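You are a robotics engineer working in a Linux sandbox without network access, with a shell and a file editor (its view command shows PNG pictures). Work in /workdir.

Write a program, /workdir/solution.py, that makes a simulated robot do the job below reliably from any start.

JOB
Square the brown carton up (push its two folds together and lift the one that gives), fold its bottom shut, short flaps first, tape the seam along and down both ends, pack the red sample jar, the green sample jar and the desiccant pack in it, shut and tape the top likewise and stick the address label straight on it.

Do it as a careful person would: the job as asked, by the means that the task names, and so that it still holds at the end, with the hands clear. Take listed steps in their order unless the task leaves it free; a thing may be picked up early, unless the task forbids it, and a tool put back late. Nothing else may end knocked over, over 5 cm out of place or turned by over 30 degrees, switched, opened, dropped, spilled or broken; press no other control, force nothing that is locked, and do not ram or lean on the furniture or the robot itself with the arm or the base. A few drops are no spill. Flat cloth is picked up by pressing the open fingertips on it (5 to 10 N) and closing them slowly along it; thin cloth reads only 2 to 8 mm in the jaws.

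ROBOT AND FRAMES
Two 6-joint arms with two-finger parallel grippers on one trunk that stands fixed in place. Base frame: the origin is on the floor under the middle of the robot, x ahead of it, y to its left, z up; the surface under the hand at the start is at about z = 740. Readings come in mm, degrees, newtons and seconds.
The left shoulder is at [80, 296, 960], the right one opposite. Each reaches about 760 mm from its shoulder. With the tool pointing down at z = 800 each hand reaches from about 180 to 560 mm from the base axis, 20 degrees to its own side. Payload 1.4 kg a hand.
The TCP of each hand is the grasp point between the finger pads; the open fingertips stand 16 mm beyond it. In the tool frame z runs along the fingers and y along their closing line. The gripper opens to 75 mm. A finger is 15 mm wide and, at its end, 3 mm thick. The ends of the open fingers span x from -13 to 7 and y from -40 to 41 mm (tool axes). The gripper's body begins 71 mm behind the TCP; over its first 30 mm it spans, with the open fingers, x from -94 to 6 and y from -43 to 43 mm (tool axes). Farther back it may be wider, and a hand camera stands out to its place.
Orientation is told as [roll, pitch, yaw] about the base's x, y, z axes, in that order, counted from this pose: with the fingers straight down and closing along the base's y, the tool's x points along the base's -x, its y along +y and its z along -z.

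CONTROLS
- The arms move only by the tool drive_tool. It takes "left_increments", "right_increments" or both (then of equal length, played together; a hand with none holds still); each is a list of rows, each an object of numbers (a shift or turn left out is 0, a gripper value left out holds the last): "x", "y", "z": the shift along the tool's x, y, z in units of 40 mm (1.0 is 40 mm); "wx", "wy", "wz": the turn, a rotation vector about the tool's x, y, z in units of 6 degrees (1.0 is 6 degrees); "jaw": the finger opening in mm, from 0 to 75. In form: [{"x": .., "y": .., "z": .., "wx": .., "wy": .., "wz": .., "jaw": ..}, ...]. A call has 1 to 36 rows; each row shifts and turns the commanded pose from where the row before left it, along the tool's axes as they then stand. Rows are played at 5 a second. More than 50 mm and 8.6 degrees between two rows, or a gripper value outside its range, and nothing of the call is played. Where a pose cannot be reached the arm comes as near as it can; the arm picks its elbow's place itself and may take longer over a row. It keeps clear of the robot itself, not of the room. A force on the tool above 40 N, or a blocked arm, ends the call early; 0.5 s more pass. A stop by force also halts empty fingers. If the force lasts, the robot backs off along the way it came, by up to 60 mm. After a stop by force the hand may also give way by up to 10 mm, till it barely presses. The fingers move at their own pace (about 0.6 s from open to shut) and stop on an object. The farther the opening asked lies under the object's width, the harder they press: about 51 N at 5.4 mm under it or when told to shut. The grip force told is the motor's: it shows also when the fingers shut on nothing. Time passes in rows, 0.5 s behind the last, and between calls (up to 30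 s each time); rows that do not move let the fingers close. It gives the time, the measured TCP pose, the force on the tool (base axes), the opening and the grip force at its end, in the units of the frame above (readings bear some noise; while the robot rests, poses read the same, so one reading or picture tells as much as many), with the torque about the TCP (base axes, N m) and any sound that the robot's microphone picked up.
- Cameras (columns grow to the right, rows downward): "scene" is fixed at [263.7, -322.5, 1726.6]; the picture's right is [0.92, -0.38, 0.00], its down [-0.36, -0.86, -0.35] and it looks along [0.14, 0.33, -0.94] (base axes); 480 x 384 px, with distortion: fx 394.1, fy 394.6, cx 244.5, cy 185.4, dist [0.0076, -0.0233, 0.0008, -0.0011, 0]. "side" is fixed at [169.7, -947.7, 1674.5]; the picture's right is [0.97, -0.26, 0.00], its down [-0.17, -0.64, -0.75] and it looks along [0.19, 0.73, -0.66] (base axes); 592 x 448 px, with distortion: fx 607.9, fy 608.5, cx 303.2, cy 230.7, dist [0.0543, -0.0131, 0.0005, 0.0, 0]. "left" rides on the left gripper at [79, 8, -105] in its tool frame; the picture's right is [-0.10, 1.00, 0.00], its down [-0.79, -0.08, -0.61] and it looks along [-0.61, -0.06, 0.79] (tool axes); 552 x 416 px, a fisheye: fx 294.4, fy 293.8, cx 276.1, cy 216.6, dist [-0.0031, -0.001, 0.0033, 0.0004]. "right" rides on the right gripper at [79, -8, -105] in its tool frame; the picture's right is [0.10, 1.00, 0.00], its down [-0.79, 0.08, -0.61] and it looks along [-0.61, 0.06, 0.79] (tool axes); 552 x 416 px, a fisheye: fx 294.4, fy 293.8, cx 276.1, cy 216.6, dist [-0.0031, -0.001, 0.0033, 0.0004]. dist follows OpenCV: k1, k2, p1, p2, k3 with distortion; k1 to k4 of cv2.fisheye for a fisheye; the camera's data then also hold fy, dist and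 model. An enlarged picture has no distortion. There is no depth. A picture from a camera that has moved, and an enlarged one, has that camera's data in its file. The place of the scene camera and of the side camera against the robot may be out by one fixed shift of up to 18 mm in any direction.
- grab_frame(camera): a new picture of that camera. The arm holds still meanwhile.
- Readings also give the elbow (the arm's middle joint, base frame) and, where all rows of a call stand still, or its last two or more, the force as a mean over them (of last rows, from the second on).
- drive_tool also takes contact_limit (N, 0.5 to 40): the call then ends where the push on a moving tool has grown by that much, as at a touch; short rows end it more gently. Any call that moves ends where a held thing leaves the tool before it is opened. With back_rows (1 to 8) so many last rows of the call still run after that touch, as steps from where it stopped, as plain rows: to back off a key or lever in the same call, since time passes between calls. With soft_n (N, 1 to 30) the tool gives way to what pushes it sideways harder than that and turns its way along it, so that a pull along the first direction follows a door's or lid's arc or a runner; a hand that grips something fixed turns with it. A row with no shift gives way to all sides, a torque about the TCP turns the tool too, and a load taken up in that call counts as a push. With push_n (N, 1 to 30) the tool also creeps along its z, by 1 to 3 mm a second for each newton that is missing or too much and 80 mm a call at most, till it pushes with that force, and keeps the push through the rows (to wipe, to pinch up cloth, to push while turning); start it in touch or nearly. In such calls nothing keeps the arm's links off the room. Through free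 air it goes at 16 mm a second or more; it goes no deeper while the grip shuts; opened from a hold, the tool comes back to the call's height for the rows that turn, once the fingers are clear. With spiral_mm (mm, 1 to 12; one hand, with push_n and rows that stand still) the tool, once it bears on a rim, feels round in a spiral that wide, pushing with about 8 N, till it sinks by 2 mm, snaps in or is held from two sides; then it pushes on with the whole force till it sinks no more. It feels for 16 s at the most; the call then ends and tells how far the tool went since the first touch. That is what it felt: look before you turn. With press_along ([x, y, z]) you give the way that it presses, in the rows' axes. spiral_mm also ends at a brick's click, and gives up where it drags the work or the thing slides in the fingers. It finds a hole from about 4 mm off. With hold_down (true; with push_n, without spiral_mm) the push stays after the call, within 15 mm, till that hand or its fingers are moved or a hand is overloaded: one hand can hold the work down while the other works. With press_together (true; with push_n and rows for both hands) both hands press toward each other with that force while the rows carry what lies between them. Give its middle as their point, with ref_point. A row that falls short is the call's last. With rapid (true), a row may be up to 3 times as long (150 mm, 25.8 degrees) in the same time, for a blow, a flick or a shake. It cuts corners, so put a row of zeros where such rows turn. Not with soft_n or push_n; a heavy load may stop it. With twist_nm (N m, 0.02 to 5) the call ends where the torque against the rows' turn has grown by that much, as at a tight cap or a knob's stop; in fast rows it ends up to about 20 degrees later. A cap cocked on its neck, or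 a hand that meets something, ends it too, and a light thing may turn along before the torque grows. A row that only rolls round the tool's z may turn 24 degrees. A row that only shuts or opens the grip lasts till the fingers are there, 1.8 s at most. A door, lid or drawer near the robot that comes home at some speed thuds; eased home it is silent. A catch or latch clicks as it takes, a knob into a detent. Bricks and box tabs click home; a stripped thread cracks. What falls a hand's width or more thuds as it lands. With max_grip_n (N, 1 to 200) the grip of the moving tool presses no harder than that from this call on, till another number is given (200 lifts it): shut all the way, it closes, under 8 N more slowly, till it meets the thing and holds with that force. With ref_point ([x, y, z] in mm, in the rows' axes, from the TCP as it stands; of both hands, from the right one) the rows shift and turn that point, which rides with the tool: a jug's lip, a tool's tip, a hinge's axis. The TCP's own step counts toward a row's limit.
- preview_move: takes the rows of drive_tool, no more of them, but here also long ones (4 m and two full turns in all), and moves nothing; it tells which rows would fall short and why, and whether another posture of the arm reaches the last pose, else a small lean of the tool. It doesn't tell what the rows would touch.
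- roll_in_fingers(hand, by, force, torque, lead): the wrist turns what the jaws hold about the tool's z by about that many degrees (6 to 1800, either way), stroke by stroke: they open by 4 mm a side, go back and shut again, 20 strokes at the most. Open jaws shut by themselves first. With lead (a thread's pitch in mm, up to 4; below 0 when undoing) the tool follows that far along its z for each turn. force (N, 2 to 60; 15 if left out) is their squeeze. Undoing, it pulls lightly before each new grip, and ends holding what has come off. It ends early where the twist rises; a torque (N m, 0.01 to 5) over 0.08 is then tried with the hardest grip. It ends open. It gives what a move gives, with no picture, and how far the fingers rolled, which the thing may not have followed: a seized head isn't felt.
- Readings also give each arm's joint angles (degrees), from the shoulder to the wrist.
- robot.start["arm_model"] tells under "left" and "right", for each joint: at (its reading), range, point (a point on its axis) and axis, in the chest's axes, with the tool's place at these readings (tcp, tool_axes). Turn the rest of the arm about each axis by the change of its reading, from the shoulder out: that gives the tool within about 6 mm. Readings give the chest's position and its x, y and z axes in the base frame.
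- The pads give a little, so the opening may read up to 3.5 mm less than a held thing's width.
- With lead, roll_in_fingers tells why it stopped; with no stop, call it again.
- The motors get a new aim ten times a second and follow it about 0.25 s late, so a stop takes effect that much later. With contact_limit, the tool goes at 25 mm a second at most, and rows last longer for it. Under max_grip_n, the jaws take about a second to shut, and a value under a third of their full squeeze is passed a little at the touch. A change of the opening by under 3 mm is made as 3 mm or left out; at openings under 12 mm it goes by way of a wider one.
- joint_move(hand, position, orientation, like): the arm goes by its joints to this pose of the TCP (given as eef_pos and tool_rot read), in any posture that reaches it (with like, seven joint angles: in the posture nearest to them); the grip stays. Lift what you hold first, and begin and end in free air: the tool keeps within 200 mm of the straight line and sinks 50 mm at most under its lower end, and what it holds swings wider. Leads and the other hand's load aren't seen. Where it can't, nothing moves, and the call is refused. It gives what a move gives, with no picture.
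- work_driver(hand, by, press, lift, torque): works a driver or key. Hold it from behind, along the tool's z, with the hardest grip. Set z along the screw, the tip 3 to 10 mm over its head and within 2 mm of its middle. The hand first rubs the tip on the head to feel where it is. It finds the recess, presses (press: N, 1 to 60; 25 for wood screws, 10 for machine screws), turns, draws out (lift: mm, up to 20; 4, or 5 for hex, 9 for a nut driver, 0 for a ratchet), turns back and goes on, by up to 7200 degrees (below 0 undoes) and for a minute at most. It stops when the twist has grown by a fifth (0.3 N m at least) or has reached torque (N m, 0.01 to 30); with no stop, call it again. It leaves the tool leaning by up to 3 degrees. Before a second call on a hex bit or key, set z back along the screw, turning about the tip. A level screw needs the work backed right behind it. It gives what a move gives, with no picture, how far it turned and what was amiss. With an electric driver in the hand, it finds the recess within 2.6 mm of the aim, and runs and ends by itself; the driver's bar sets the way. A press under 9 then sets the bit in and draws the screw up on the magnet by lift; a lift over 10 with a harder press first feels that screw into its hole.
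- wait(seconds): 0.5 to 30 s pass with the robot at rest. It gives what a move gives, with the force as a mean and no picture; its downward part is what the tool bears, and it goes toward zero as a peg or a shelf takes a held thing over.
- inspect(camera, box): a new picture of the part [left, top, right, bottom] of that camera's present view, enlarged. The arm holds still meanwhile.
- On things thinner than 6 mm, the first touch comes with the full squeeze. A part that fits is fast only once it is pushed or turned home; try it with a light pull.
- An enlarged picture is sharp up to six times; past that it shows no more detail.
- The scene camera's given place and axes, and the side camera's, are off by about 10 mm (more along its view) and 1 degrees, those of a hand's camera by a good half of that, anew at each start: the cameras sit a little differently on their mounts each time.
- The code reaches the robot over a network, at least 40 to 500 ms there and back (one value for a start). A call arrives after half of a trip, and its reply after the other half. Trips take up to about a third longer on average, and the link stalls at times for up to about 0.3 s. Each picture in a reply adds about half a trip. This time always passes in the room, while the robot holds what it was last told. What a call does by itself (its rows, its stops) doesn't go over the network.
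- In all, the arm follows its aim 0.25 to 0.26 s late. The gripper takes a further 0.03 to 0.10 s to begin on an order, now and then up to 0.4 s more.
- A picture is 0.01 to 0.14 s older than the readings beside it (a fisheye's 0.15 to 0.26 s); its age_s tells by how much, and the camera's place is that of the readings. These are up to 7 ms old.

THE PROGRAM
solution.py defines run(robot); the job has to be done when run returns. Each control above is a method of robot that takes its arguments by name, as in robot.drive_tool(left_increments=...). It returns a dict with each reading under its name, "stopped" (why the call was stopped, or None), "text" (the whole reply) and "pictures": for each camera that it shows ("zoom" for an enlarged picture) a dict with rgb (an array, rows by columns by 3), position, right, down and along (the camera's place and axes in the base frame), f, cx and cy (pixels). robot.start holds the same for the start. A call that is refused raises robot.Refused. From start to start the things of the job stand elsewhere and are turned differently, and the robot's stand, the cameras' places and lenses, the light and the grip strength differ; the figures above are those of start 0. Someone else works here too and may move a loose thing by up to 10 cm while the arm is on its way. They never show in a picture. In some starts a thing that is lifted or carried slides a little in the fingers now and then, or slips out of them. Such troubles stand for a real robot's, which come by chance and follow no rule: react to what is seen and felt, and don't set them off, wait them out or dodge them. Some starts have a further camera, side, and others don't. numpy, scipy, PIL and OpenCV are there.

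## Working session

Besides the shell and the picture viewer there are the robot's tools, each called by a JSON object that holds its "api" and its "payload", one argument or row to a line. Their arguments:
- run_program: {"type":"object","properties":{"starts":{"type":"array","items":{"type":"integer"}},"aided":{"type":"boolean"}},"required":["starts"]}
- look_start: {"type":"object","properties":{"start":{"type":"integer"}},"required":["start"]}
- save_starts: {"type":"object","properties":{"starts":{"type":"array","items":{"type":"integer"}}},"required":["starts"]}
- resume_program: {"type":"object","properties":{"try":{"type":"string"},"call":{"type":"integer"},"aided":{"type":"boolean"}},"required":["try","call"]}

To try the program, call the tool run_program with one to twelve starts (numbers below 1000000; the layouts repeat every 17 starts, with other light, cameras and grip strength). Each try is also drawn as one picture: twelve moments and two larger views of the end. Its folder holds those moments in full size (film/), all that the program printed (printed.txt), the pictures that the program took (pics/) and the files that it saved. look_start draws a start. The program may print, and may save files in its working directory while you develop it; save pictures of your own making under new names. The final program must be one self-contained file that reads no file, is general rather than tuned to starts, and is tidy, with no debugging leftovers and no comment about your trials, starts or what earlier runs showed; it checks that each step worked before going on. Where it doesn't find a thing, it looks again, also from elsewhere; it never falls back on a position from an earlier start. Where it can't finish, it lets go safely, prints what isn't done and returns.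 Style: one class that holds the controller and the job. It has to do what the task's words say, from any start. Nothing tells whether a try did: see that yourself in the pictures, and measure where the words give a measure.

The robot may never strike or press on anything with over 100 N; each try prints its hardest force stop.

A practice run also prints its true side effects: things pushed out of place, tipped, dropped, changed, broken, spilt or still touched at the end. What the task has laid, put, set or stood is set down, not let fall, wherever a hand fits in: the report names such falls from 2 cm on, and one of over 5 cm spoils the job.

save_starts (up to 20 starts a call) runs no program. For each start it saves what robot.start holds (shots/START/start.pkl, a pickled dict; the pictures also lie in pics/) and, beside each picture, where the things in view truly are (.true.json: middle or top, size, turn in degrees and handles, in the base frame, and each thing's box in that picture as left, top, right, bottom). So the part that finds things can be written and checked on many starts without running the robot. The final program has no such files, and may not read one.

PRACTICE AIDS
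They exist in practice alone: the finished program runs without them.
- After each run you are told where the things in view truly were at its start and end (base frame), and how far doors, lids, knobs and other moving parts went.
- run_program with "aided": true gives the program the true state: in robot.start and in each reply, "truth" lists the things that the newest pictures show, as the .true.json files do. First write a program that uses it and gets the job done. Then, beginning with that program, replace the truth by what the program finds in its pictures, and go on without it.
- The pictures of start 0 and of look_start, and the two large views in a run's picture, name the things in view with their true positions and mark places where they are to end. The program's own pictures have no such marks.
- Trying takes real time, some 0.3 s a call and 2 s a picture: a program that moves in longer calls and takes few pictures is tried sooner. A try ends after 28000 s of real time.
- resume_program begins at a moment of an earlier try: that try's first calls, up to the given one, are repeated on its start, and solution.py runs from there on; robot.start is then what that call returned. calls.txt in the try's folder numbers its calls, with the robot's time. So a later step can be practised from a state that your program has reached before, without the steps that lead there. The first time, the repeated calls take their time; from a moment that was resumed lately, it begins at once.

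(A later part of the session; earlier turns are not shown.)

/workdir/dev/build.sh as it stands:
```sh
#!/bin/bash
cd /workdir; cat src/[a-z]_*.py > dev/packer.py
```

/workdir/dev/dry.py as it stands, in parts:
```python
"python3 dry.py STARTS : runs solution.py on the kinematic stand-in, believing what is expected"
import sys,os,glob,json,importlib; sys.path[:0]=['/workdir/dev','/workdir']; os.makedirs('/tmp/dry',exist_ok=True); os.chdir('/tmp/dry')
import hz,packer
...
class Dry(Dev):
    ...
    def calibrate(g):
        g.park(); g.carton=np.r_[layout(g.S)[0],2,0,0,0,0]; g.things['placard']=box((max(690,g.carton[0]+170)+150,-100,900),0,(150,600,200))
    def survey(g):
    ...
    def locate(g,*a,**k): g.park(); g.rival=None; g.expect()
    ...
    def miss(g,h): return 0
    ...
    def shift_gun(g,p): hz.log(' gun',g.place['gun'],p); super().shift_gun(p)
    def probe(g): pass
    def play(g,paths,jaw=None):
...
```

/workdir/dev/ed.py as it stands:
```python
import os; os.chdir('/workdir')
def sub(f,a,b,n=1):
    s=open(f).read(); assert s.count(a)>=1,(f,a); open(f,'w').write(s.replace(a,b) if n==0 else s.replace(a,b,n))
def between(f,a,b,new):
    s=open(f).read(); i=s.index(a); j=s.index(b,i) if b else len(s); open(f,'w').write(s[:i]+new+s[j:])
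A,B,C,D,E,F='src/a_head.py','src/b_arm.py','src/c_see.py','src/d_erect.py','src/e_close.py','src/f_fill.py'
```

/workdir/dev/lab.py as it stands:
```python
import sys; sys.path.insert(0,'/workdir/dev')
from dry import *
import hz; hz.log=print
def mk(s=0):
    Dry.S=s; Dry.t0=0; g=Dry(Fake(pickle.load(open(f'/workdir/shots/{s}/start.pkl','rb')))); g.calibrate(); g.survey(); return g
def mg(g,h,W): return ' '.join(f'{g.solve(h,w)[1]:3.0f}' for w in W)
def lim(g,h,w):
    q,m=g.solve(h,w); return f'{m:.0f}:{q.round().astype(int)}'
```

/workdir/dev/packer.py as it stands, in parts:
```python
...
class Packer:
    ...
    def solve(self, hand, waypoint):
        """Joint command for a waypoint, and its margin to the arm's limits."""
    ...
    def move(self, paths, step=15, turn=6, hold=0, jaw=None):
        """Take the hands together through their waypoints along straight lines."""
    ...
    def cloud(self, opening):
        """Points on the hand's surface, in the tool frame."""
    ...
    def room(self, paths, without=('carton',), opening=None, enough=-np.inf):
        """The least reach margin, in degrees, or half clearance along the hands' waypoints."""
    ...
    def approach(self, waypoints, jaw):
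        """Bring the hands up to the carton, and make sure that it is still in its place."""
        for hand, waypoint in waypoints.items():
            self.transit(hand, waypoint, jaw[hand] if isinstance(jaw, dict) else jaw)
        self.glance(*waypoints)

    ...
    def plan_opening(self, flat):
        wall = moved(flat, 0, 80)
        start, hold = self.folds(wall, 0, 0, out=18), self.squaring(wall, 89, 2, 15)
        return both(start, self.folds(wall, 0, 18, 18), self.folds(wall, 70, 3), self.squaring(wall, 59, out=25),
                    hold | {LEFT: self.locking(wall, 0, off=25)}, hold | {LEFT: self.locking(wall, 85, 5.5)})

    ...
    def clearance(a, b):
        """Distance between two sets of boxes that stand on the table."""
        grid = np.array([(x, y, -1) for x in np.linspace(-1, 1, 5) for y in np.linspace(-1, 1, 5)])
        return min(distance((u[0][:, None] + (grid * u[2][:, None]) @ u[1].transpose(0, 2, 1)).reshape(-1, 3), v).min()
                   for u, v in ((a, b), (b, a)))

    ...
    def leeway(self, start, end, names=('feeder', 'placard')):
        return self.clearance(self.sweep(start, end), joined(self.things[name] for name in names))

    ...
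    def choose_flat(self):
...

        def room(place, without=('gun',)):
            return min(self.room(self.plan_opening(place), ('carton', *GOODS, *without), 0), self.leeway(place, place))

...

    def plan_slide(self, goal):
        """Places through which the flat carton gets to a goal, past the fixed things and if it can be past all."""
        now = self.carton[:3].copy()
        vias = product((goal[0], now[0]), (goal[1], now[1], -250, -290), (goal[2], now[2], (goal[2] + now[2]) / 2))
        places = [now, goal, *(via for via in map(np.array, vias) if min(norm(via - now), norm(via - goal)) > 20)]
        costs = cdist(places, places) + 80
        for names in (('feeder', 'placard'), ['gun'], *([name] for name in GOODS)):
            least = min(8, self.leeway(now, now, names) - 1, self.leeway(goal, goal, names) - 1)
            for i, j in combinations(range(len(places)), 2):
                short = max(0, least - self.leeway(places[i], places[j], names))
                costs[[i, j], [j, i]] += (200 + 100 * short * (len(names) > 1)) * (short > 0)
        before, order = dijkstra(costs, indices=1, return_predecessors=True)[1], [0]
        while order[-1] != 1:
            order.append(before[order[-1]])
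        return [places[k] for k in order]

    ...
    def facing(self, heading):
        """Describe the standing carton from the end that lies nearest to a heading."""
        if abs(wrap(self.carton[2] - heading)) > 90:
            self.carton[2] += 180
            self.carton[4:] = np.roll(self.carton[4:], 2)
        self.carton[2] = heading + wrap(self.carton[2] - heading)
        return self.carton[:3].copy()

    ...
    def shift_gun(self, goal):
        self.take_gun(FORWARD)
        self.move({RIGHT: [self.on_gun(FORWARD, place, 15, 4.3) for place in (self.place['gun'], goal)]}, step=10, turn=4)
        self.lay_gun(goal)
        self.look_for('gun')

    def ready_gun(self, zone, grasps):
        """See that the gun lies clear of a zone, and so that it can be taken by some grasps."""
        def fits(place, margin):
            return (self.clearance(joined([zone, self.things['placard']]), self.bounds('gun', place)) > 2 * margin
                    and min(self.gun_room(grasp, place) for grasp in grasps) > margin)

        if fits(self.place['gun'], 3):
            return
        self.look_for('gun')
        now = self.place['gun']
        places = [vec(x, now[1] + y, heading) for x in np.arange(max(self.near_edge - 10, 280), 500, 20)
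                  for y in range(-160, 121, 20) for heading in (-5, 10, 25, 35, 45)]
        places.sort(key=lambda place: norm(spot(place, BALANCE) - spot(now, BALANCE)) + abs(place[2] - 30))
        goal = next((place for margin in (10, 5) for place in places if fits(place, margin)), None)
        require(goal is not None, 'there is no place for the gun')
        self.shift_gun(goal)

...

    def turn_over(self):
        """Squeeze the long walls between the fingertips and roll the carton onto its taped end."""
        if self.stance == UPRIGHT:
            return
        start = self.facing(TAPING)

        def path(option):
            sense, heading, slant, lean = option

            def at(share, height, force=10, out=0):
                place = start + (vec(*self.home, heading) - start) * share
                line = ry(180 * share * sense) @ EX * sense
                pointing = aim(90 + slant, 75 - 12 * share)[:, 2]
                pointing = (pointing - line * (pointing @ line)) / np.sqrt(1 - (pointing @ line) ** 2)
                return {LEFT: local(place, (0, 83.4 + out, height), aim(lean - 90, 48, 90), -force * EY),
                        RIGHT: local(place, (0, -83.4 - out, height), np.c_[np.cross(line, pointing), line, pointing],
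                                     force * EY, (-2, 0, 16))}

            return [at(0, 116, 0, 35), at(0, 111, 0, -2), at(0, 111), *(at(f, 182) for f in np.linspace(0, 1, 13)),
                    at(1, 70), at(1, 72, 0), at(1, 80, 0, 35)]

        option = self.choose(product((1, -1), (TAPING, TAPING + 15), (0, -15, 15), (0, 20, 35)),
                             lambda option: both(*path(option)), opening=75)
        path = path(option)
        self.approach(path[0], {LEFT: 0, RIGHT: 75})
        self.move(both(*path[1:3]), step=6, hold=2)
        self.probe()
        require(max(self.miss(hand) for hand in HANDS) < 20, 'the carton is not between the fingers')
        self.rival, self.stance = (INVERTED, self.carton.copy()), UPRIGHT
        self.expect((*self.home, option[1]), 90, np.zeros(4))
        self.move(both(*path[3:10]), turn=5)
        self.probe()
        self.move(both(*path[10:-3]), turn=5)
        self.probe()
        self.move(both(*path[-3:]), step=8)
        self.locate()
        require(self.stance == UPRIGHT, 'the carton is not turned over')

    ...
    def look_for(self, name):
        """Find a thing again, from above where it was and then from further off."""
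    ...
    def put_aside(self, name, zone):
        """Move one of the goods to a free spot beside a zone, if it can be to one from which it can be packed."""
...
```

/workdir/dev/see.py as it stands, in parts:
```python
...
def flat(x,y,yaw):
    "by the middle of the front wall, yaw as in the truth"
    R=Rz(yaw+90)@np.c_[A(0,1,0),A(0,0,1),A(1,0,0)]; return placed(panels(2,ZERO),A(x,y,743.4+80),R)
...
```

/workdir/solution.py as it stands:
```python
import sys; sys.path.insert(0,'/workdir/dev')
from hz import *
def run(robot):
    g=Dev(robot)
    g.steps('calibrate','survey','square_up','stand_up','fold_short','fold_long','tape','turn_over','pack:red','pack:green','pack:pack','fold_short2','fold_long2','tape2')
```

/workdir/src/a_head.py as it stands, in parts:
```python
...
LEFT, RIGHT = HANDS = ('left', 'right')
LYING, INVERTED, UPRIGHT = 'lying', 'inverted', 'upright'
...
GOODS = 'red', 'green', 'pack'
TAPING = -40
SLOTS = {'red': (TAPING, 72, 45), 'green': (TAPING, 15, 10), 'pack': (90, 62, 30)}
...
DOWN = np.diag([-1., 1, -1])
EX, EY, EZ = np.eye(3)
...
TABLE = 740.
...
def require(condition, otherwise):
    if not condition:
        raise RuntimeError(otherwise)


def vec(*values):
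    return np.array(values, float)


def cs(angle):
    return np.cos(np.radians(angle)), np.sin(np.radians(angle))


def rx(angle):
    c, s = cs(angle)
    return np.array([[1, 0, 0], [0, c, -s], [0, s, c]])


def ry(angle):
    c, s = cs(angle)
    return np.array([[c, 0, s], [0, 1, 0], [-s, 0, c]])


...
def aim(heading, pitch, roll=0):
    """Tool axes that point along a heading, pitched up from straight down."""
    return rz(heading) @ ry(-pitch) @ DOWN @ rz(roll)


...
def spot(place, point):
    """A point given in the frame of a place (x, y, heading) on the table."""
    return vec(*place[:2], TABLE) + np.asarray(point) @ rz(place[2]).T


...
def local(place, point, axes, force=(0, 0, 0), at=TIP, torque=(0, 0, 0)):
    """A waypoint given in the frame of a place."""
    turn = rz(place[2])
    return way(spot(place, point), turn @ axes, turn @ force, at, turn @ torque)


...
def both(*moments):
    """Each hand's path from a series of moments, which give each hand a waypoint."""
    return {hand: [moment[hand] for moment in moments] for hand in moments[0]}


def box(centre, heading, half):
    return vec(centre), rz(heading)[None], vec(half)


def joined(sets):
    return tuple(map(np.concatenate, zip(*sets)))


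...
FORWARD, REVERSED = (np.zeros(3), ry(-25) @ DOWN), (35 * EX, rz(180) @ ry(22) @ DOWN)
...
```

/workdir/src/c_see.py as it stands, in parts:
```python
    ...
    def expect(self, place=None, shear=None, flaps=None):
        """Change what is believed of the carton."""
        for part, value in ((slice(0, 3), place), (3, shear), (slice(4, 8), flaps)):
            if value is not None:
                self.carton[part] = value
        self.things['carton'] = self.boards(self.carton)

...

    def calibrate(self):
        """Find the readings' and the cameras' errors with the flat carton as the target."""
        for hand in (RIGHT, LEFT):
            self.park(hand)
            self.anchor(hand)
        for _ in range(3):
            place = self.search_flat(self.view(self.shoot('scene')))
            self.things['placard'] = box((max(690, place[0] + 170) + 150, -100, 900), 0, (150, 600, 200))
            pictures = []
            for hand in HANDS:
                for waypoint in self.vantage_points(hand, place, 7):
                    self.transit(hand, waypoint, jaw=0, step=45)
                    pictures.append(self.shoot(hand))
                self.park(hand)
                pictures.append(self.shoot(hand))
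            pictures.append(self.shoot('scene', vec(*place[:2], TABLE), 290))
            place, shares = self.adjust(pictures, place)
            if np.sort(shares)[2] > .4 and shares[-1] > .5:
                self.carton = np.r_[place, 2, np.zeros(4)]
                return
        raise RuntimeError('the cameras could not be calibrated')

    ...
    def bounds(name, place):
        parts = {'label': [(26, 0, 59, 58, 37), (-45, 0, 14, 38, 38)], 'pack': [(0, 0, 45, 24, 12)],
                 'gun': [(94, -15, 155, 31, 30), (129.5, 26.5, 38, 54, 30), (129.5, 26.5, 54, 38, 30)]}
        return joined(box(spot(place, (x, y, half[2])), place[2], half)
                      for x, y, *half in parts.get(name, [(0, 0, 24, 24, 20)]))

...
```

View /tmp/m.png

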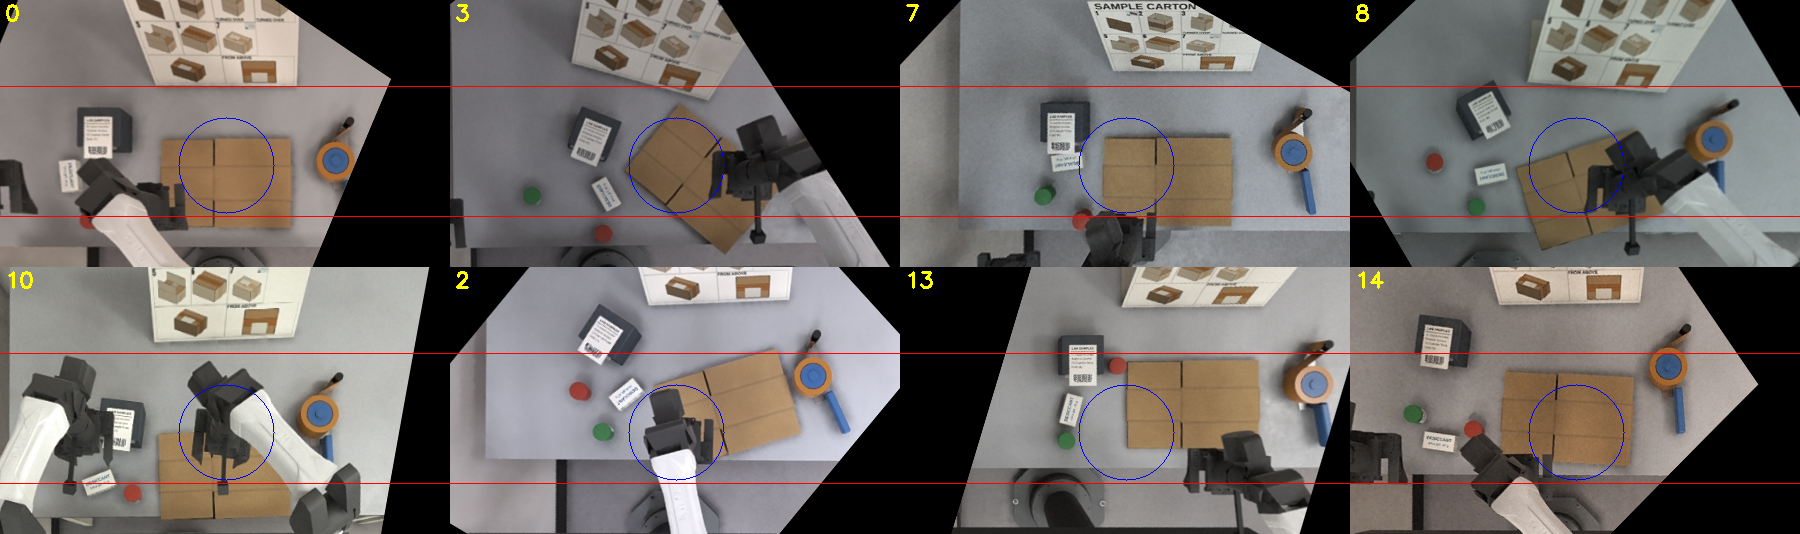

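```bash
cd /workdir; cat > /tmp/e.py <<'E'
import sys; sys.path.insert(0,'/workdir/dev')
from ed import *
sub(C,"59, 58, 37","59, 60, 37")
sub(C,"self.things['placard'] = box((max(690, place[0] + 170) + 150, -100, 900), 0, (150, 600, 200))","self.note_placard(place)")
sub(C,"    def calibrate(self):",'''    def note_placard(self, flat):
        """The placard leans back somewhere behind the flat carton."""
        foot = vec(max(655, flat[0] + 190), -105, TABLE)
        self.things['placard'] = (foot + ry(25) @ (100, 0, 170))[None], ry(25)[None], vec((100, 300, 200))

    def calibrate(self):''')
sub('dev/dry.py',"g.things['placard']=box((max(690,g.carton[0]+170)+150,-100,900),0,(150,600,200))","g.note_placard(g.carton)")
between(D,"        def room(place, without","    def plan_slide(",'''        def room(place, without=('gun', *GOODS)):
            return min(self.room(self.plan_opening(place), ('carton', *without), 0), self.leeway(place, place))

        if (abs(now - (445, -200, 0)) < (35, 105, 14)).all() and room(now) > 4:
            return now
        return next((place for without in ((), GOODS, ('gun', *GOODS)) for place in places if room(place, without) > 7),
                    max(places[:40], key=room))

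    def make_room(self, *ways):
        """Put aside the gun and the goods that lie where the carton or the hands have to go; returns that zone.
        The ways are the places through which the flat carton will pass."""
        ground = joined([*(box((*self.home, TABLE), heading, (140, 58, 30)) for heading in range(0, 180, 45)),
                         *map(self.sweep, ways, ways[1:])])
        zone = joined([ground, *(box(spot(flat, centre), flat[2], half) for flat in ways[-1:] for centre, half in (
            ((-20, 250, 0), (120, 110, 30)), ((20, -210, 0), (65, 35, 30))))])
        for name in ('gun', *GOODS):
            if name in self.things and (self.clearance(ground, self.things[name]) < 4 or ways and self.room(
                    self.plan_opening(ways[-1]), set(self.things) - {name}, 0) < 2):
                self.look_for(name)
                if name == 'gun':
                    self.ready_gun(zone, [FORWARD])
                else:
                    self.put_aside(name, zone)
        return zone

''')
sub(E,"""            return
        self.look_for('gun')
        now = self.place['gun']""","""            return
        now = self.place['gun']""")
E
python3 /tmp/e.py; bash dev/build.sh
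cat > /tmp/t.py <<'E'
import sys; sys.path.insert(0,'/workdir/dev')
from lab import *
g=mk(); g.things={}; start=vec(455,-130,-40)
def at(o,share,height,force=10,out=0,ls=90):
    sense,heading,slant,lean,flip=o
    place = start + (vec(455,-130, heading) - start) * share
    line = ry(180 * share * sense) @ EX * flip
    pointing = aim(90 + slant, 75 - 12 * share)[:, 2]
    pointing = (pointing - line * (pointing @ line)) / np.sqrt(1 - (pointing @ line) ** 2)
    return {LEFT: local(place, (0, 83.4 + out, height), aim(lean - 90, 48, ls), -force * EY),
            RIGHT: local(place, (0, -83.4 - out, height), np.c_[np.cross(line, pointing), line, pointing], force * EY, (-2, 0, 16))}
def path(o,**k): return [at(o,0,116,0,35,**k),at(o,0,111,**k),*(at(o,f,182,**k) for f in np.linspace(0,1,5)),at(o,1,70,**k),at(o,1,80,0,35,**k)]
for s,f in product((1,-1),(1,-1)):
  for sl in(0,-20):
    P=both(*path((s,-40,sl,0,f))); print(s,f,sl,'R',mg(g,RIGHT,P[RIGHT]),[round(g.room({RIGHT:[w]},opening=75)) for w in P[RIGHT]])
print([lim(g,RIGHT,w) for w in P[RIGHT]])
for ls in(90,-90,0,180):
  for lean in(0,20,40,60):
    P=both(*path((1,-40,0,lean,1),ls=ls)); print(ls,lean,'L',mg(g,LEFT,P[LEFT]),lim(g,LEFT,P[LEFT][2]))
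E
python3 /tmp/t.py
```

```text
1 1 0 R -30 -38 -38 -38 -32   5  30  20  17 [-30, -38, -38, -38, -32, 5, 29, 20, 17]
1 1 -20 R -28 -37 -37 -41 -41  11  31  21  18 [-28, -37, -37, -41, -41, 11, 29, 21, 18]
1 -1 0 R  11  15  19  19 -13  -3 -26 -26 -16 [11, 15, 19, 19, -13, -3, -26, -26, -16]
1 -1 -20 R  12  15  20  -9 -28  -2 -25 -25 -15 [12, 15, 20, -9, -28, -2, -25, -25, -15]
-1 1 0 R -30 -38 -38  -5 -13  18  30  20  17 [-30, -38, -38, -5, -13, 18, 29, 20, 17]
-1 1 -20 R -28 -37 -37  -2 -28   9  31  21  18 [-28, -37, -37, -2, -28, 9, 29, 21, 18]
-1 -1 0 R  11  15  19   4 -32 -51 -26 -26 -16 [11, 15, 19, 4, -32, -51, -26, -26, -16]
-1 -1 -20 R  12  15  20   8 -41 -25 -25 -25 -15 [12, 15, 20, 8, -41, -25, -25, -25, -15]
['12:[-12   9 163 -52  32 -27]', '15:[ -3  15 158 -64  36 -21]', '20:[ -3  -7 154 -37  36 -21]', '8:[ 17 -17 165 -47  70 -53]', '-41:[  19   43  174 -129   72  -90]', '-25:[  -5   42  165 -112   30 -140]', '-25:[ -7   0 155 -24  40 143]', '-25:[ -7  38 156 -64  40 143]', '-15:[-16  32 160 -50  36 133]']
90 0 L -62 -47 -62 -62 -62 -62 -62 -43 -57 -62:[ 29  73  14 111  38 157]
90 20 L -58 -54 -54 -54 -54 -54 -54 -54 -58 -54:[  30   59   38   78   35 -172]
90 40 L -27 -23 -23 -23 -23 -23 -23 -23 -27 -23:[  34   38   78   36   40 -141]
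90 60 L  -1   2   2   2   2   2   2   2  -1 2:[  39   30   93   14   54 -116]
-90 0 L -137 -124 -137 -137 -137 -137 -137 -120 -133 -137:[ 30  75  14 107  36 -17]
-90 20 L -68 -53 -68 -68 -68 -68 -68 -48 -64 -68:[29 73 14 89 35  9]
-90 40 L   6  20   4   4   4   4   4  25  11 4:[29 65 29 63 40 36]
-90 60 L  55  49  49  49  49  49  49  49  55 49:[31 42 73 27 51 59]
0 0 L -94 -81 -99 -99 -99 -99 -99 -75 -88 -99:[  32   71   14  109   35 -107]
0 20 L -31 -17 -37 -37 -37 -37 -37 -10 -24 -37:[ 32  69  14  89  34 -76]
0 40 L  30  38  21  21  21  21  21  38  37 21:[ 34  52  47  54  40 -48]
0 60 L  57  51  51  51  51  51  51  51  59 51:[ 37  39  71  29  53 -25]
180 0 L -107 -92 -102 -102 -102 -102 -102 -90 -104 -102:[ 27  77  14 108  40  66]
180 20 L -27 -10 -22 -22 -22 -22 -22  -7 -24 -22:[27 75 14 89 37 94]
180 40 L  -1  -6  -6  -6  -6  -6  -6  -6  -1 -6:[ 29  47  70  41  40 123]
180 60 L -27 -31 -31 -31 -31 -31 -31 -31 -27 -31:[ 33  34  95  13  51 147]
```

```bash
cd /workdir; cat > /tmp/t.py <<'E'
import sys; sys.path.insert(0,'/workdir/dev')
from lab import *
g=mk(); g.things={}
def R(place,roll,tilt,z,F=10,out=0): return local(place,(0,-83.4-out,z),ry(roll)@rx(90)@DOWN@ry(tilt),F*EY,(-2,0,16))
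def score(h,place,w,op):
    m=g.solve(h,w)[1]
    if m<0: return m
    c=g.cloud(op); c=w[0]+c[c[:,2]<-10]@w[1].T; y=((c-spot(place,(0,0,0)))@rz(place[2]))[:,1]*SIDE[h]-83.4
    return min(m,y.min()*1.5,(c[:,2].min()-740)*1.5,g.room({h:[w]},opening=op)+5)
T=np.arange(-40,41,5)
for y0 in(-130,-160):
 for tp in(-40,-30):
  for mid in(vec(455,y0,tp),vec(490,y0+10,-30),vec(490,y0+10,-20),vec(490,y0+10,-10)):
    res=[]
    for r0,sense in product((90,-90),(1,-1)):
        rows=[(vec(455,y0,tp),0,111),(mid,0,185),*[(mid,f,185) for f in np.linspace(0,1,7)[1:]],(vec(455,y0,tp),1,72)]
        S=np.array([[score(RIGHT,p,R(p,r0+180*f*sense,t,z),75) for t in T] for p,f,z in rows])
        res.append((round(S.max(1).min()),r0,sense,T[S.argmax(1)],S.max(1).round()))
    b=max(res,key=lambda a:a[0]); print(y0,tp,mid,*b)
for y0,tp in product((-130,-160),(-40,-30)):
    L=[]
    for lean,pi,ro in product(range(10,61,10),range(30,81,10),range(-120,61,30)):
        L.append((round(min(score(LEFT,p,local(p,(0,83.4,z),aim(lean-90,pi,ro),-10*EY),0) for p,z in((vec(455,y0,tp),111),(vec(455,y0,tp),72),(vec(490,y0+10,-20),185)))),lean,pi,ro))
    print(y0,tp,sorted(L)[::-1][:4])
E
python3 /tmp/t.py
```

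```text
-130 -40 [ 455. -130.  -40.] -19 90 -1 [-40 -40 -35 -25  20  10  20  20  25] [-19. -19. -10.   4.   0.  17.  23.  24.  19.]
-130 -40 [ 490. -120.  -30.] -19 90 1 [-40 -40 -40 -35 -15  15  20  20  25] [-19.  -6.  -5.   2.  -4.  14.  26.  26.  19.]
-130 -40 [ 490. -120.  -20.] -19 90 1 [-40 -40 -40 -15  -5  20  20  25  25] [-19.  11.  14.   4.  -1.  21.  23.  19.  19.]
-130 -40 [ 490. -120.  -10.] -19 90 1 [-40 -35 -15  -5  10  25  25  25  25] [-19.  29.   6. -19.  -2.  19.  18.  17.  19.]
-130 -30 [ 455. -130.  -30.] -2 90 -1 [-40 -40 -35 -25  10   5  25  20  20] [-2. -2.  3. 14.  2.  9. 16. 24. 24.]
-130 -30 [ 490. -120.  -30.] -6 90 1 [-40 -40 -40 -35 -15  15  20  20  20] [-2. -6. -5.  2. -4. 14. 26. 26. 24.]
-130 -30 [ 490. -120.  -20.] -2 90 1 [-40 -40 -40 -15  -5  20  20  25  20] [-2. 11. 14.  4. -1. 21. 23. 19. 24.]
-130 -30 [ 490. -120.  -10.] -19 90 1 [-40 -35 -15  -5  10  25  25  25  20] [ -2.  29.   6. -19.  -2.  19.  18.  17.  24.]
-160 -40 [ 455. -160.  -40.] -11 90 -1 [-40 -40 -35 -25  20   5  25  20  25] [-11. -11.  -4.   6.  -1.  11.  19.  26.  19.]
-160 -40 [ 490. -150.  -30.] -11 90 1 [-40 -40 -40 -30 -10  15  20  20  25] [-11.   2.   4.   6.  -6.  15.  26.  21.  19.]
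-160 -40 [ 490. -150.  -20.] -11 90 1 [-40 -25 -25 -10   0  20  25  25  25] [-11.  20.  19.   5.  -3.  22.  19.  18.  19.]
-160 -40 [ 490. -150.  -10.] -27 90 1 [-40 -40 -20 -10  10  25  25  25  25] [-11.  28.  -6. -27.  -2.  15.  16.  16.  19.]
-160 -30 [ 455. -160.  -30.] 1 90 -1 [-40 -40 -35 -20   5   5  25  20  20] [ 7.  7. 10. 17.  1.  4. 14. 19. 19.]
-160 -30 [ 490. -150.  -30.] 2 90 -1 [-40 -40 -35 -30   5   5  25  20  20] [ 7.  2.  6. 16.  6.  7. 15. 21. 19.]
-160 -30 [ 490. -150.  -20.] 1 90 -1 [-40 -25 -25 -25 -10   0  25  25  20] [ 7. 20. 21. 24.  6.  1. 14. 18. 19.]
-160 -30 [ 490. -150.  -10.] -27 90 1 [-40 -40 -20 -10  10  25  25  25  20] [  7.  28.  -6. -27.  -2.  15.  16.  16.  19.]
-130 -40 [(18, 40, 70, -60), (17, 40, 70, -90), (17, 30, 70, -120), (16, 40, 80, -60)]
-130 -30 [(26, 40, 80, -90), (25, 30, 60, -120), (22, 40, 80, -60), (22, 30, 70, -30)]
-160 -40 [(19, 40, 80, -60), (19, 40, 80, -90), (18, 40, 70, -60), (17, 40, 70, -90)]
-160 -30 [(27, 40, 80, -90), (25, 30, 70, -30), (25, 30, 70, -60), (25, 30, 70, -90)]
```

```bash
cd /workdir; cat > /tmp/t.py <<'E'
import sys; sys.path.insert(0,'/workdir/dev')
from lab import *
g=mk(); g.things={}
H=118.4
def Lh(place,roll,tilt,z,F=10,out=0): return local(place,(-H-out,0,z),rx(roll)@aim(0,90)@ry(tilt),F*EX,(-2,0,16))
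def score(h,place,w,op):
    m=g.solve(h,w)[1]
    if m<0: return m
    c=g.cloud(op); c=w[0]+c[c[:,2]<-10]@w[1].T; y=-((c-spot(place,(0,0,0)))@rz(place[2]))[:,0]*SIDE[h]-H
    return min(m,y.min()*1.5,(c[:,2].min()-740)*1.5,g.room({h:[w]},opening=op)+5)
T=np.arange(-40,41,5)
for y0 in(-130,-160):
 for tp in(-40,-30):
  for mid in(vec(455,y0,tp),vec(490,y0-20,tp),vec(480,y0-20,-50)):
    res=[]
    for r0,sense in product((0,180),(1,-1)):
        rows=[(vec(455,y0,tp),0,111),(mid,0,165),*[(mid,f,165) for f in np.linspace(0,1,7)[1:]],(vec(455,y0,tp),1,72)]
        S=np.array([[score(LEFT,p,Lh(p,r0+180*f*sense,t,z),75) for t in T] for p,f,z in rows])
        res.append((round(S.max(1).min()),r0,sense,T[S.argmax(1)],S.max(1).round()))
    b=max(res,key=lambda a:a[0]); print(y0,tp,mid,*b)
for y0,tp in product((-130,-160),(-40,-30)):
    L=[]
    for lean,pi,ro in product(range(10,71,10),range(30,81,10),range(-180,180,30)):
        L.append((round(min(score(RIGHT,p,local(p,(H,0,z),aim(180-lean,pi,ro),-10*EX),0) for p,z in((vec(455,y0,tp),111),(vec(455,y0,tp),72),(vec(480,y0-20,tp),165)))),lean,pi,ro))
    print(y0,tp,sorted(L)[::-1][:4])
E
python3 /tmp/t.py
```

```text
-130 -40 [ 455. -130.  -40.] -53 0 1 [ 20  15  15  20  30 -20 -15 -40 -40] [ 25.  29.  27.  24.   6.  -2. -30. -53. -53.]
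-130 -40 [ 490. -150.  -40.] -55 0 1 [ 20  15  15  20  25 -10 -15 -40 -40] [ 25.  32.  30.  26.   8.  -1. -30. -55. -53.]
-130 -40 [ 480. -150.  -50.] -58 0 1 [ 20  15  15  20  30 -10   0 -40 -40] [ 25.  31.  26.  20.   4.  -3. -32. -58. -53.]
-130 -30 [ 455. -130.  -30.] -40 0 1 [ 20  15  15  15  25 -20 -30 -40 -40] [ 24.  26.  32.  26.   9.   2. -22. -40. -40.]
-130 -30 [ 490. -150.  -30.] -42 0 1 [ 20  15  15  15  25 -20 -30 -40 -40] [ 24.  32.  32.  29.  11.   1. -24. -42. -40.]
-130 -30 [ 480. -150.  -50.] -58 0 1 [ 20  15  15  20  30 -10   0 -40 -40] [ 24.  31.  26.  20.   4.  -3. -32. -58. -40.]
-160 -40 [ 455. -160.  -40.] -51 0 1 [ 20  15  15  20  25 -15 -20 -40 -40] [ 26.  32.  30.  26.   8.  -1. -29. -51. -51.]
-160 -40 [ 490. -180.  -40.] -53 0 1 [ 20  15  15  20  25 -10 -20 -40 -40] [ 26.  32.  32.  26.  13.  -1. -30. -53. -51.]
-160 -40 [ 480. -180.  -50.] -61 0 1 [ 20  15  15  20  25 -10   0 -40 -40] [ 26.  32.  28.  24.   6.  -2. -32. -61. -51.]
-160 -30 [ 455. -160.  -30.] -38 0 1 [ 15  10  15  15  25 -25 -35 -40 -40] [ 25.  27.  32.  31.  10.   2. -21. -38. -38.]
-160 -30 [ 490. -180.  -30.] -40 0 1 [ 15  15  15  15  25 -20 -30 -40 -40] [ 25.  32.  32.  32.  12.   2. -23. -40. -38.]
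-160 -30 [ 480. -180.  -50.] -61 0 1 [ 15  15  15  20  25 -10   0 -40 -40] [ 25.  32.  28.  24.   6.  -2. -32. -61. -38.]
-130 -40 [(-3, 60, 70, 30), (-3, 60, 70, -180), (-5, 60, 80, 30), (-5, 60, 50, -150)]
-130 -30 [(-6, 70, 70, -150), (-7, 70, 60, -150), (-9, 70, 50, -150), (-10, 70, 40, -150)]
-160 -40 [(-2, 60, 40, -150), (-3, 60, 70, -180), (-4, 60, 60, -30), (-6, 60, 80, -120)]
-160 -30 [(-6, 70, 40, -150), (-8, 70, 30, -150), (-17, 70, 80, -30), (-18, 60, 50, -120)]
```

```bash
cd /workdir; cat > /tmp/t.py <<'E'
import sys; sys.path.insert(0,'/workdir/dev')
from lab import *
g=mk(); g.things={}
def R(place,roll,tilt,z,F=10,out=0): return local(place,(0,-83.4-out,z),ry(roll)@rx(90)@DOWN@ry(tilt),F*EY,(-2,0,16))
def score(h,place,w,op):
    m=g.solve(h,w)[1]
    if m<0: return m
    c=g.cloud(op); c=w[0]+c[c[:,2]<-10]@w[1].T; y=((c-spot(place,(0,0,0)))@rz(place[2]))[:,1]*SIDE[h]-83.4
    return min(m,y.min()*1.5+5,(c[:,2].min()-740)*1.5,g.room({h:[w]},opening=op)+5)
T=np.arange(-40,41,5); A=np.arange(0,360,15)
def table(p,z):
    S=np.array([[score(RIGHT,p,R(p,r,t,z),55) for t in T] for r in A]); print(p,z); print('   ',' '.join('%3.0f'%max(v,-99) for v in S.max(1))); print('   ',' '.join('%3d'%v for v in T[S.argmax(1)]))
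print('   ',' '.join('%3d'%v for v in A))
for p in(vec(455,-130,-40),vec(455,-130,-30),vec(455,-160,-30)):
    for z in(111,72): table(p,z)
for p in(vec(490,-150,-30),vec(490,-150,-22),vec(490,-190,-30),vec(490,-190,-40)): table(p,185)
E
python3 /tmp/t.py
```

```text
      0  15  30  45  60  75  90 105 120 135 150 165 180 195 210 225 240 255 270 285 300 315 330 345
[ 455. -130.  -40.] 111
    -10 -31 -22  -3 -10 -15 -19 -21 -21 -18 -11   4 -11 -31  -1   4  10  14  21  24  24  18  13   9
     25   0 -40 -35 -35 -40 -40 -40 -40 -40 -40 -40 -30  40  40  30  30  25  25  25  25  15  15  15
[ 455. -130.  -40.] 72
    -14 -36 -35 -13 -10 -15 -19 -21 -21 -18 -11   4  -8 -41 -19  -2   9  12  19  24  24  18  13   6
     25   0 -40 -40 -35 -40 -40 -40 -40 -40 -40 -40 -30  40  40  35  30  25  25  25  25  20  15  20
[ 455. -130.  -30.] 111
     -7 -18  -8   8   3  -0  -2  -2   0   4  10   7 -14 -35  -2   8  14  23  24  22  16  11   8   4
     15  -5 -40 -30 -35 -40 -40 -40 -40 -40 -40 -25 -20  40  40  30  25  25  20  25  25  25  30  10
[ 455. -130.  -30.] 72
    -11 -23 -17   4   3  -0  -2  -2   0   4  10   8 -11 -42 -20  -1  14  21  24  22  16  11   8   4
     15  -5 -15 -40 -35 -40 -40 -40 -40 -40 -40 -30 -20 -30  40  30  25  25  20  25  25  25  30  10
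[ 455. -160.  -30.] 111
     -8 -14  -3  13  10   7   7   7   9  13  14   8 -13 -34  -2   9  16  24  23  18  14  11   7   3
     10  -5 -20 -30 -35 -35 -40 -40 -40 -40 -30 -20 -15   5  40  20  15  25  25  25  25  30  25   5
[ 455. -160.  -30.] 72
    -13 -19 -10  10  10   7   7   7   9  13  10   6  -9 -36 -21   3  16  23  23  18  14  11  10   1
     10  -5 -15 -40 -35 -35 -40 -40 -40 -40 -40 -25 -15 -20  40  30  20  25  25  25  25  30  30  20
[ 490. -150.  -30.] 185
      6   6  16  10   6   3   2   2   4   7   6   2  -6   2  15  20  27  26  24  20  15  11   7   7
      5 -15 -30 -35 -35 -40 -40 -40 -40 -40 -30 -20 -10  30  15  10  20  20  25  25  25  30   5   5
[ 490. -150.  -22.] 185
      7  17  22  19  17  16  16  16  17  13   4  -5  -3   8  21  24  24  22  19  16  14   6   3   3
     -5 -15 -25 -30 -30 -30 -35 -35 -35 -20 -15 -10  -5  30  20  25  25  25  25  25  25  20   0   0
[ 490. -190.  -30.] 185
      5  11  20  17  14  12  12  12  14  13   6  -6  -6   4  17  22  24  24  21  17  14   9   5   5
      0 -15 -30 -30 -30 -35 -35 -40 -40 -25 -15 -10  -5  30  15  20  25  25  25  25  25  25   0   0
[ 490. -190.  -40.] 185
      3  -0  13   6   0  -4  -6  -6  -4  -0   3  -1  -9  -1   9  15  23  28  26  23  18  13  12  11
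     10 -40 -30 -35 -35 -40 -40 -40 -40 -40 -40 -10 -15  30  15  25  25  20  20  25  25   5   5   5
```

```bash
cd /workdir; cat > /tmp/e.py <<'E'
import sys; sys.path.insert(0,'/workdir/dev')
from ed import *
sub(A,"TAPING = -40","TAPING = -35")
between(E,"    def turn_over(","    def probe(",'''    def turn_over(self):
        """Squeeze the long walls between the fingertips and roll the carton onto its taped end, a quarter at a time."""
        if self.stance == UPRIGHT:
            return
        start, goal = self.facing(TAPING), vec(*self.home, TAPING)

        def squeeze(place, angle, height, force=10, out=0):
            return {LEFT: local(place, (0, 83.4 + out, height), aim(-50, 72, -75), -force * EY),
                    RIGHT: local(place, (0, -83.4 - out, height), ry(237 + angle) @ rx(90) @ DOWN @ ry(24), force * EY,
                                 (-7, 0, 16))}

        def quarter(start, low, wide):
            self.move(both(squeeze(start, 0, low, 0, -1), squeeze(start, 0, low)), step=6, hold=2)
            self.probe()
            require(max(self.miss(hand) for hand in HANDS) < 20, 'the carton is not between the fingers')
            self.move(both(*(squeeze(start + (goal - start) * angle / 90, angle, vec(low, wide) @ cs(angle) + 18)
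                             for angle in range(0, 91, 10))), step=12, turn=4)
            self.probe()
            self.move(both(squeeze(goal, 90, wide - 3), squeeze(goal, 90, wide - 1, 0), squeeze(goal, 90, wide, 0, 25)), step=8)

        self.approach(squeeze(start, 0, 111, 0, 35), {LEFT: 0, RIGHT: 60})
        quarter(start, 111, 118.4)
        self.rival, self.stance = (INVERTED, self.carton.copy()), UPRIGHT
        self.expect(goal, 90, np.zeros(4))
        self.move(squeeze(goal, 0, 118.4, 0, 25))
        quarter(goal, 118.4, 74)
        self.locate()
        require(self.stance == UPRIGHT, 'the carton is not turned over')

''')
E
python3 /tmp/e.py; bash dev/build.sh; time python3 dev/dry.py 0,13,12
```

```text
-- start 0
 gun [ 347. -519.   10.] [ 360. -599.   25.]
 drag [ 412. -150.    0.] [ 430. -185.    0.]
  tight fold_long 1242 {'apart': -6}
  tight fold_long 1243 {'apart': -2}
  tight tape 1357 {'apart': 1}
 carry red right 45 [300. 237.  60.] [ 514.  -171.3  -35. ]
 carry green left 40 [424. 189.   0.] [317.1   0.  -30. ]
 carry green right 10 [317.1   0.   60. ] [ 467.3 -138.6  -35. ]
 carry pack left 10 [430. 304.   6.] [ 297.1   20.  -120. ]
 carry pack right 30 [297.1  20.   60. ] [455. -68.  90.]
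  tight fold_short 1215 {'apart': 3}
  tight fold_long 1263 {'apart': 2}
  tight fold_long 1265 {'apart': 2}
  tight tape 1357 {'apart': 1}
== tape2 call 235 t=747 cpu=15
-- start 13
 carry green left 10 [409.  80.   0.] [411.5 200.    0. ]
 drag [ 512. -300.    0.] [ 445. -300.    0.]
  tight fold_long 1242 {'apart': -6}
  tight fold_long 1243 {'apart': -2}
 gun [ 447. -669.   10.] [ 421.5 -669.    25. ]
  tight tape 1357 {'apart': 1}
  tight quarter 1393 {'l:feeder': -3}
FAILED RuntimeError('there is no free spot for the red') ['pack:1495', 'put_aside:1481'] 
   self.put_aside(name, self.make_room())
== failed call 127 t=398 cpu=6
-- start 12
 gun [ 384. -557.   15.] [ 400.9 -617.    25. ]
 carry green left 10 [405.  54. -30.] [490.9 220.    0. ]
 drag [ 542.4 -164.7   83. ] [ 542.4 -200.    83. ]
 drag [ 542.4 -200.    83. ] [ 430. -200.    0.]
 drag [ 481.5 -200.    38. ] [ 430. -200.   38.]
 drag [ 430. -200.   38.] [ 430. -200.    0.]
  tight open_tube 1077 {'l:pack': -6}
  tight open_tube 1085 {'l:pack': -6}
  tight lock_tube 1098 {'l:pack': 2}
  tight fold_long 1242 {'apart': -6}
  tight fold_long 1243 {'apart': -3}
  tight tape 1357 {'apart': 1}
  tight quarter 1393 {'l:feeder': -10}
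 carry red right 45 [401. 271.  45.] [ 514.  -181.3  -35. ]
 carry green left 10 [490.9 220.    0. ] [350.9  40.   45. ]
 carry green right 10 [350.9  40.   45. ] [ 467.3 -148.6  -35. ]
 carry pack right 30 [381. 156.  82.] [455. -78.  90.]
  tight fold_long 1246 {'l:feeder': -6}
  tight fold_long 1263 {'apart': 2}
  tight fold_long 1265 {'apart': 2}
  tight tape 1357 {'apart': 1}
== tape2 call 256 t=825 cpu=21
real	0m41.827s
user	0m41.974s
sys	0m0.044s
```

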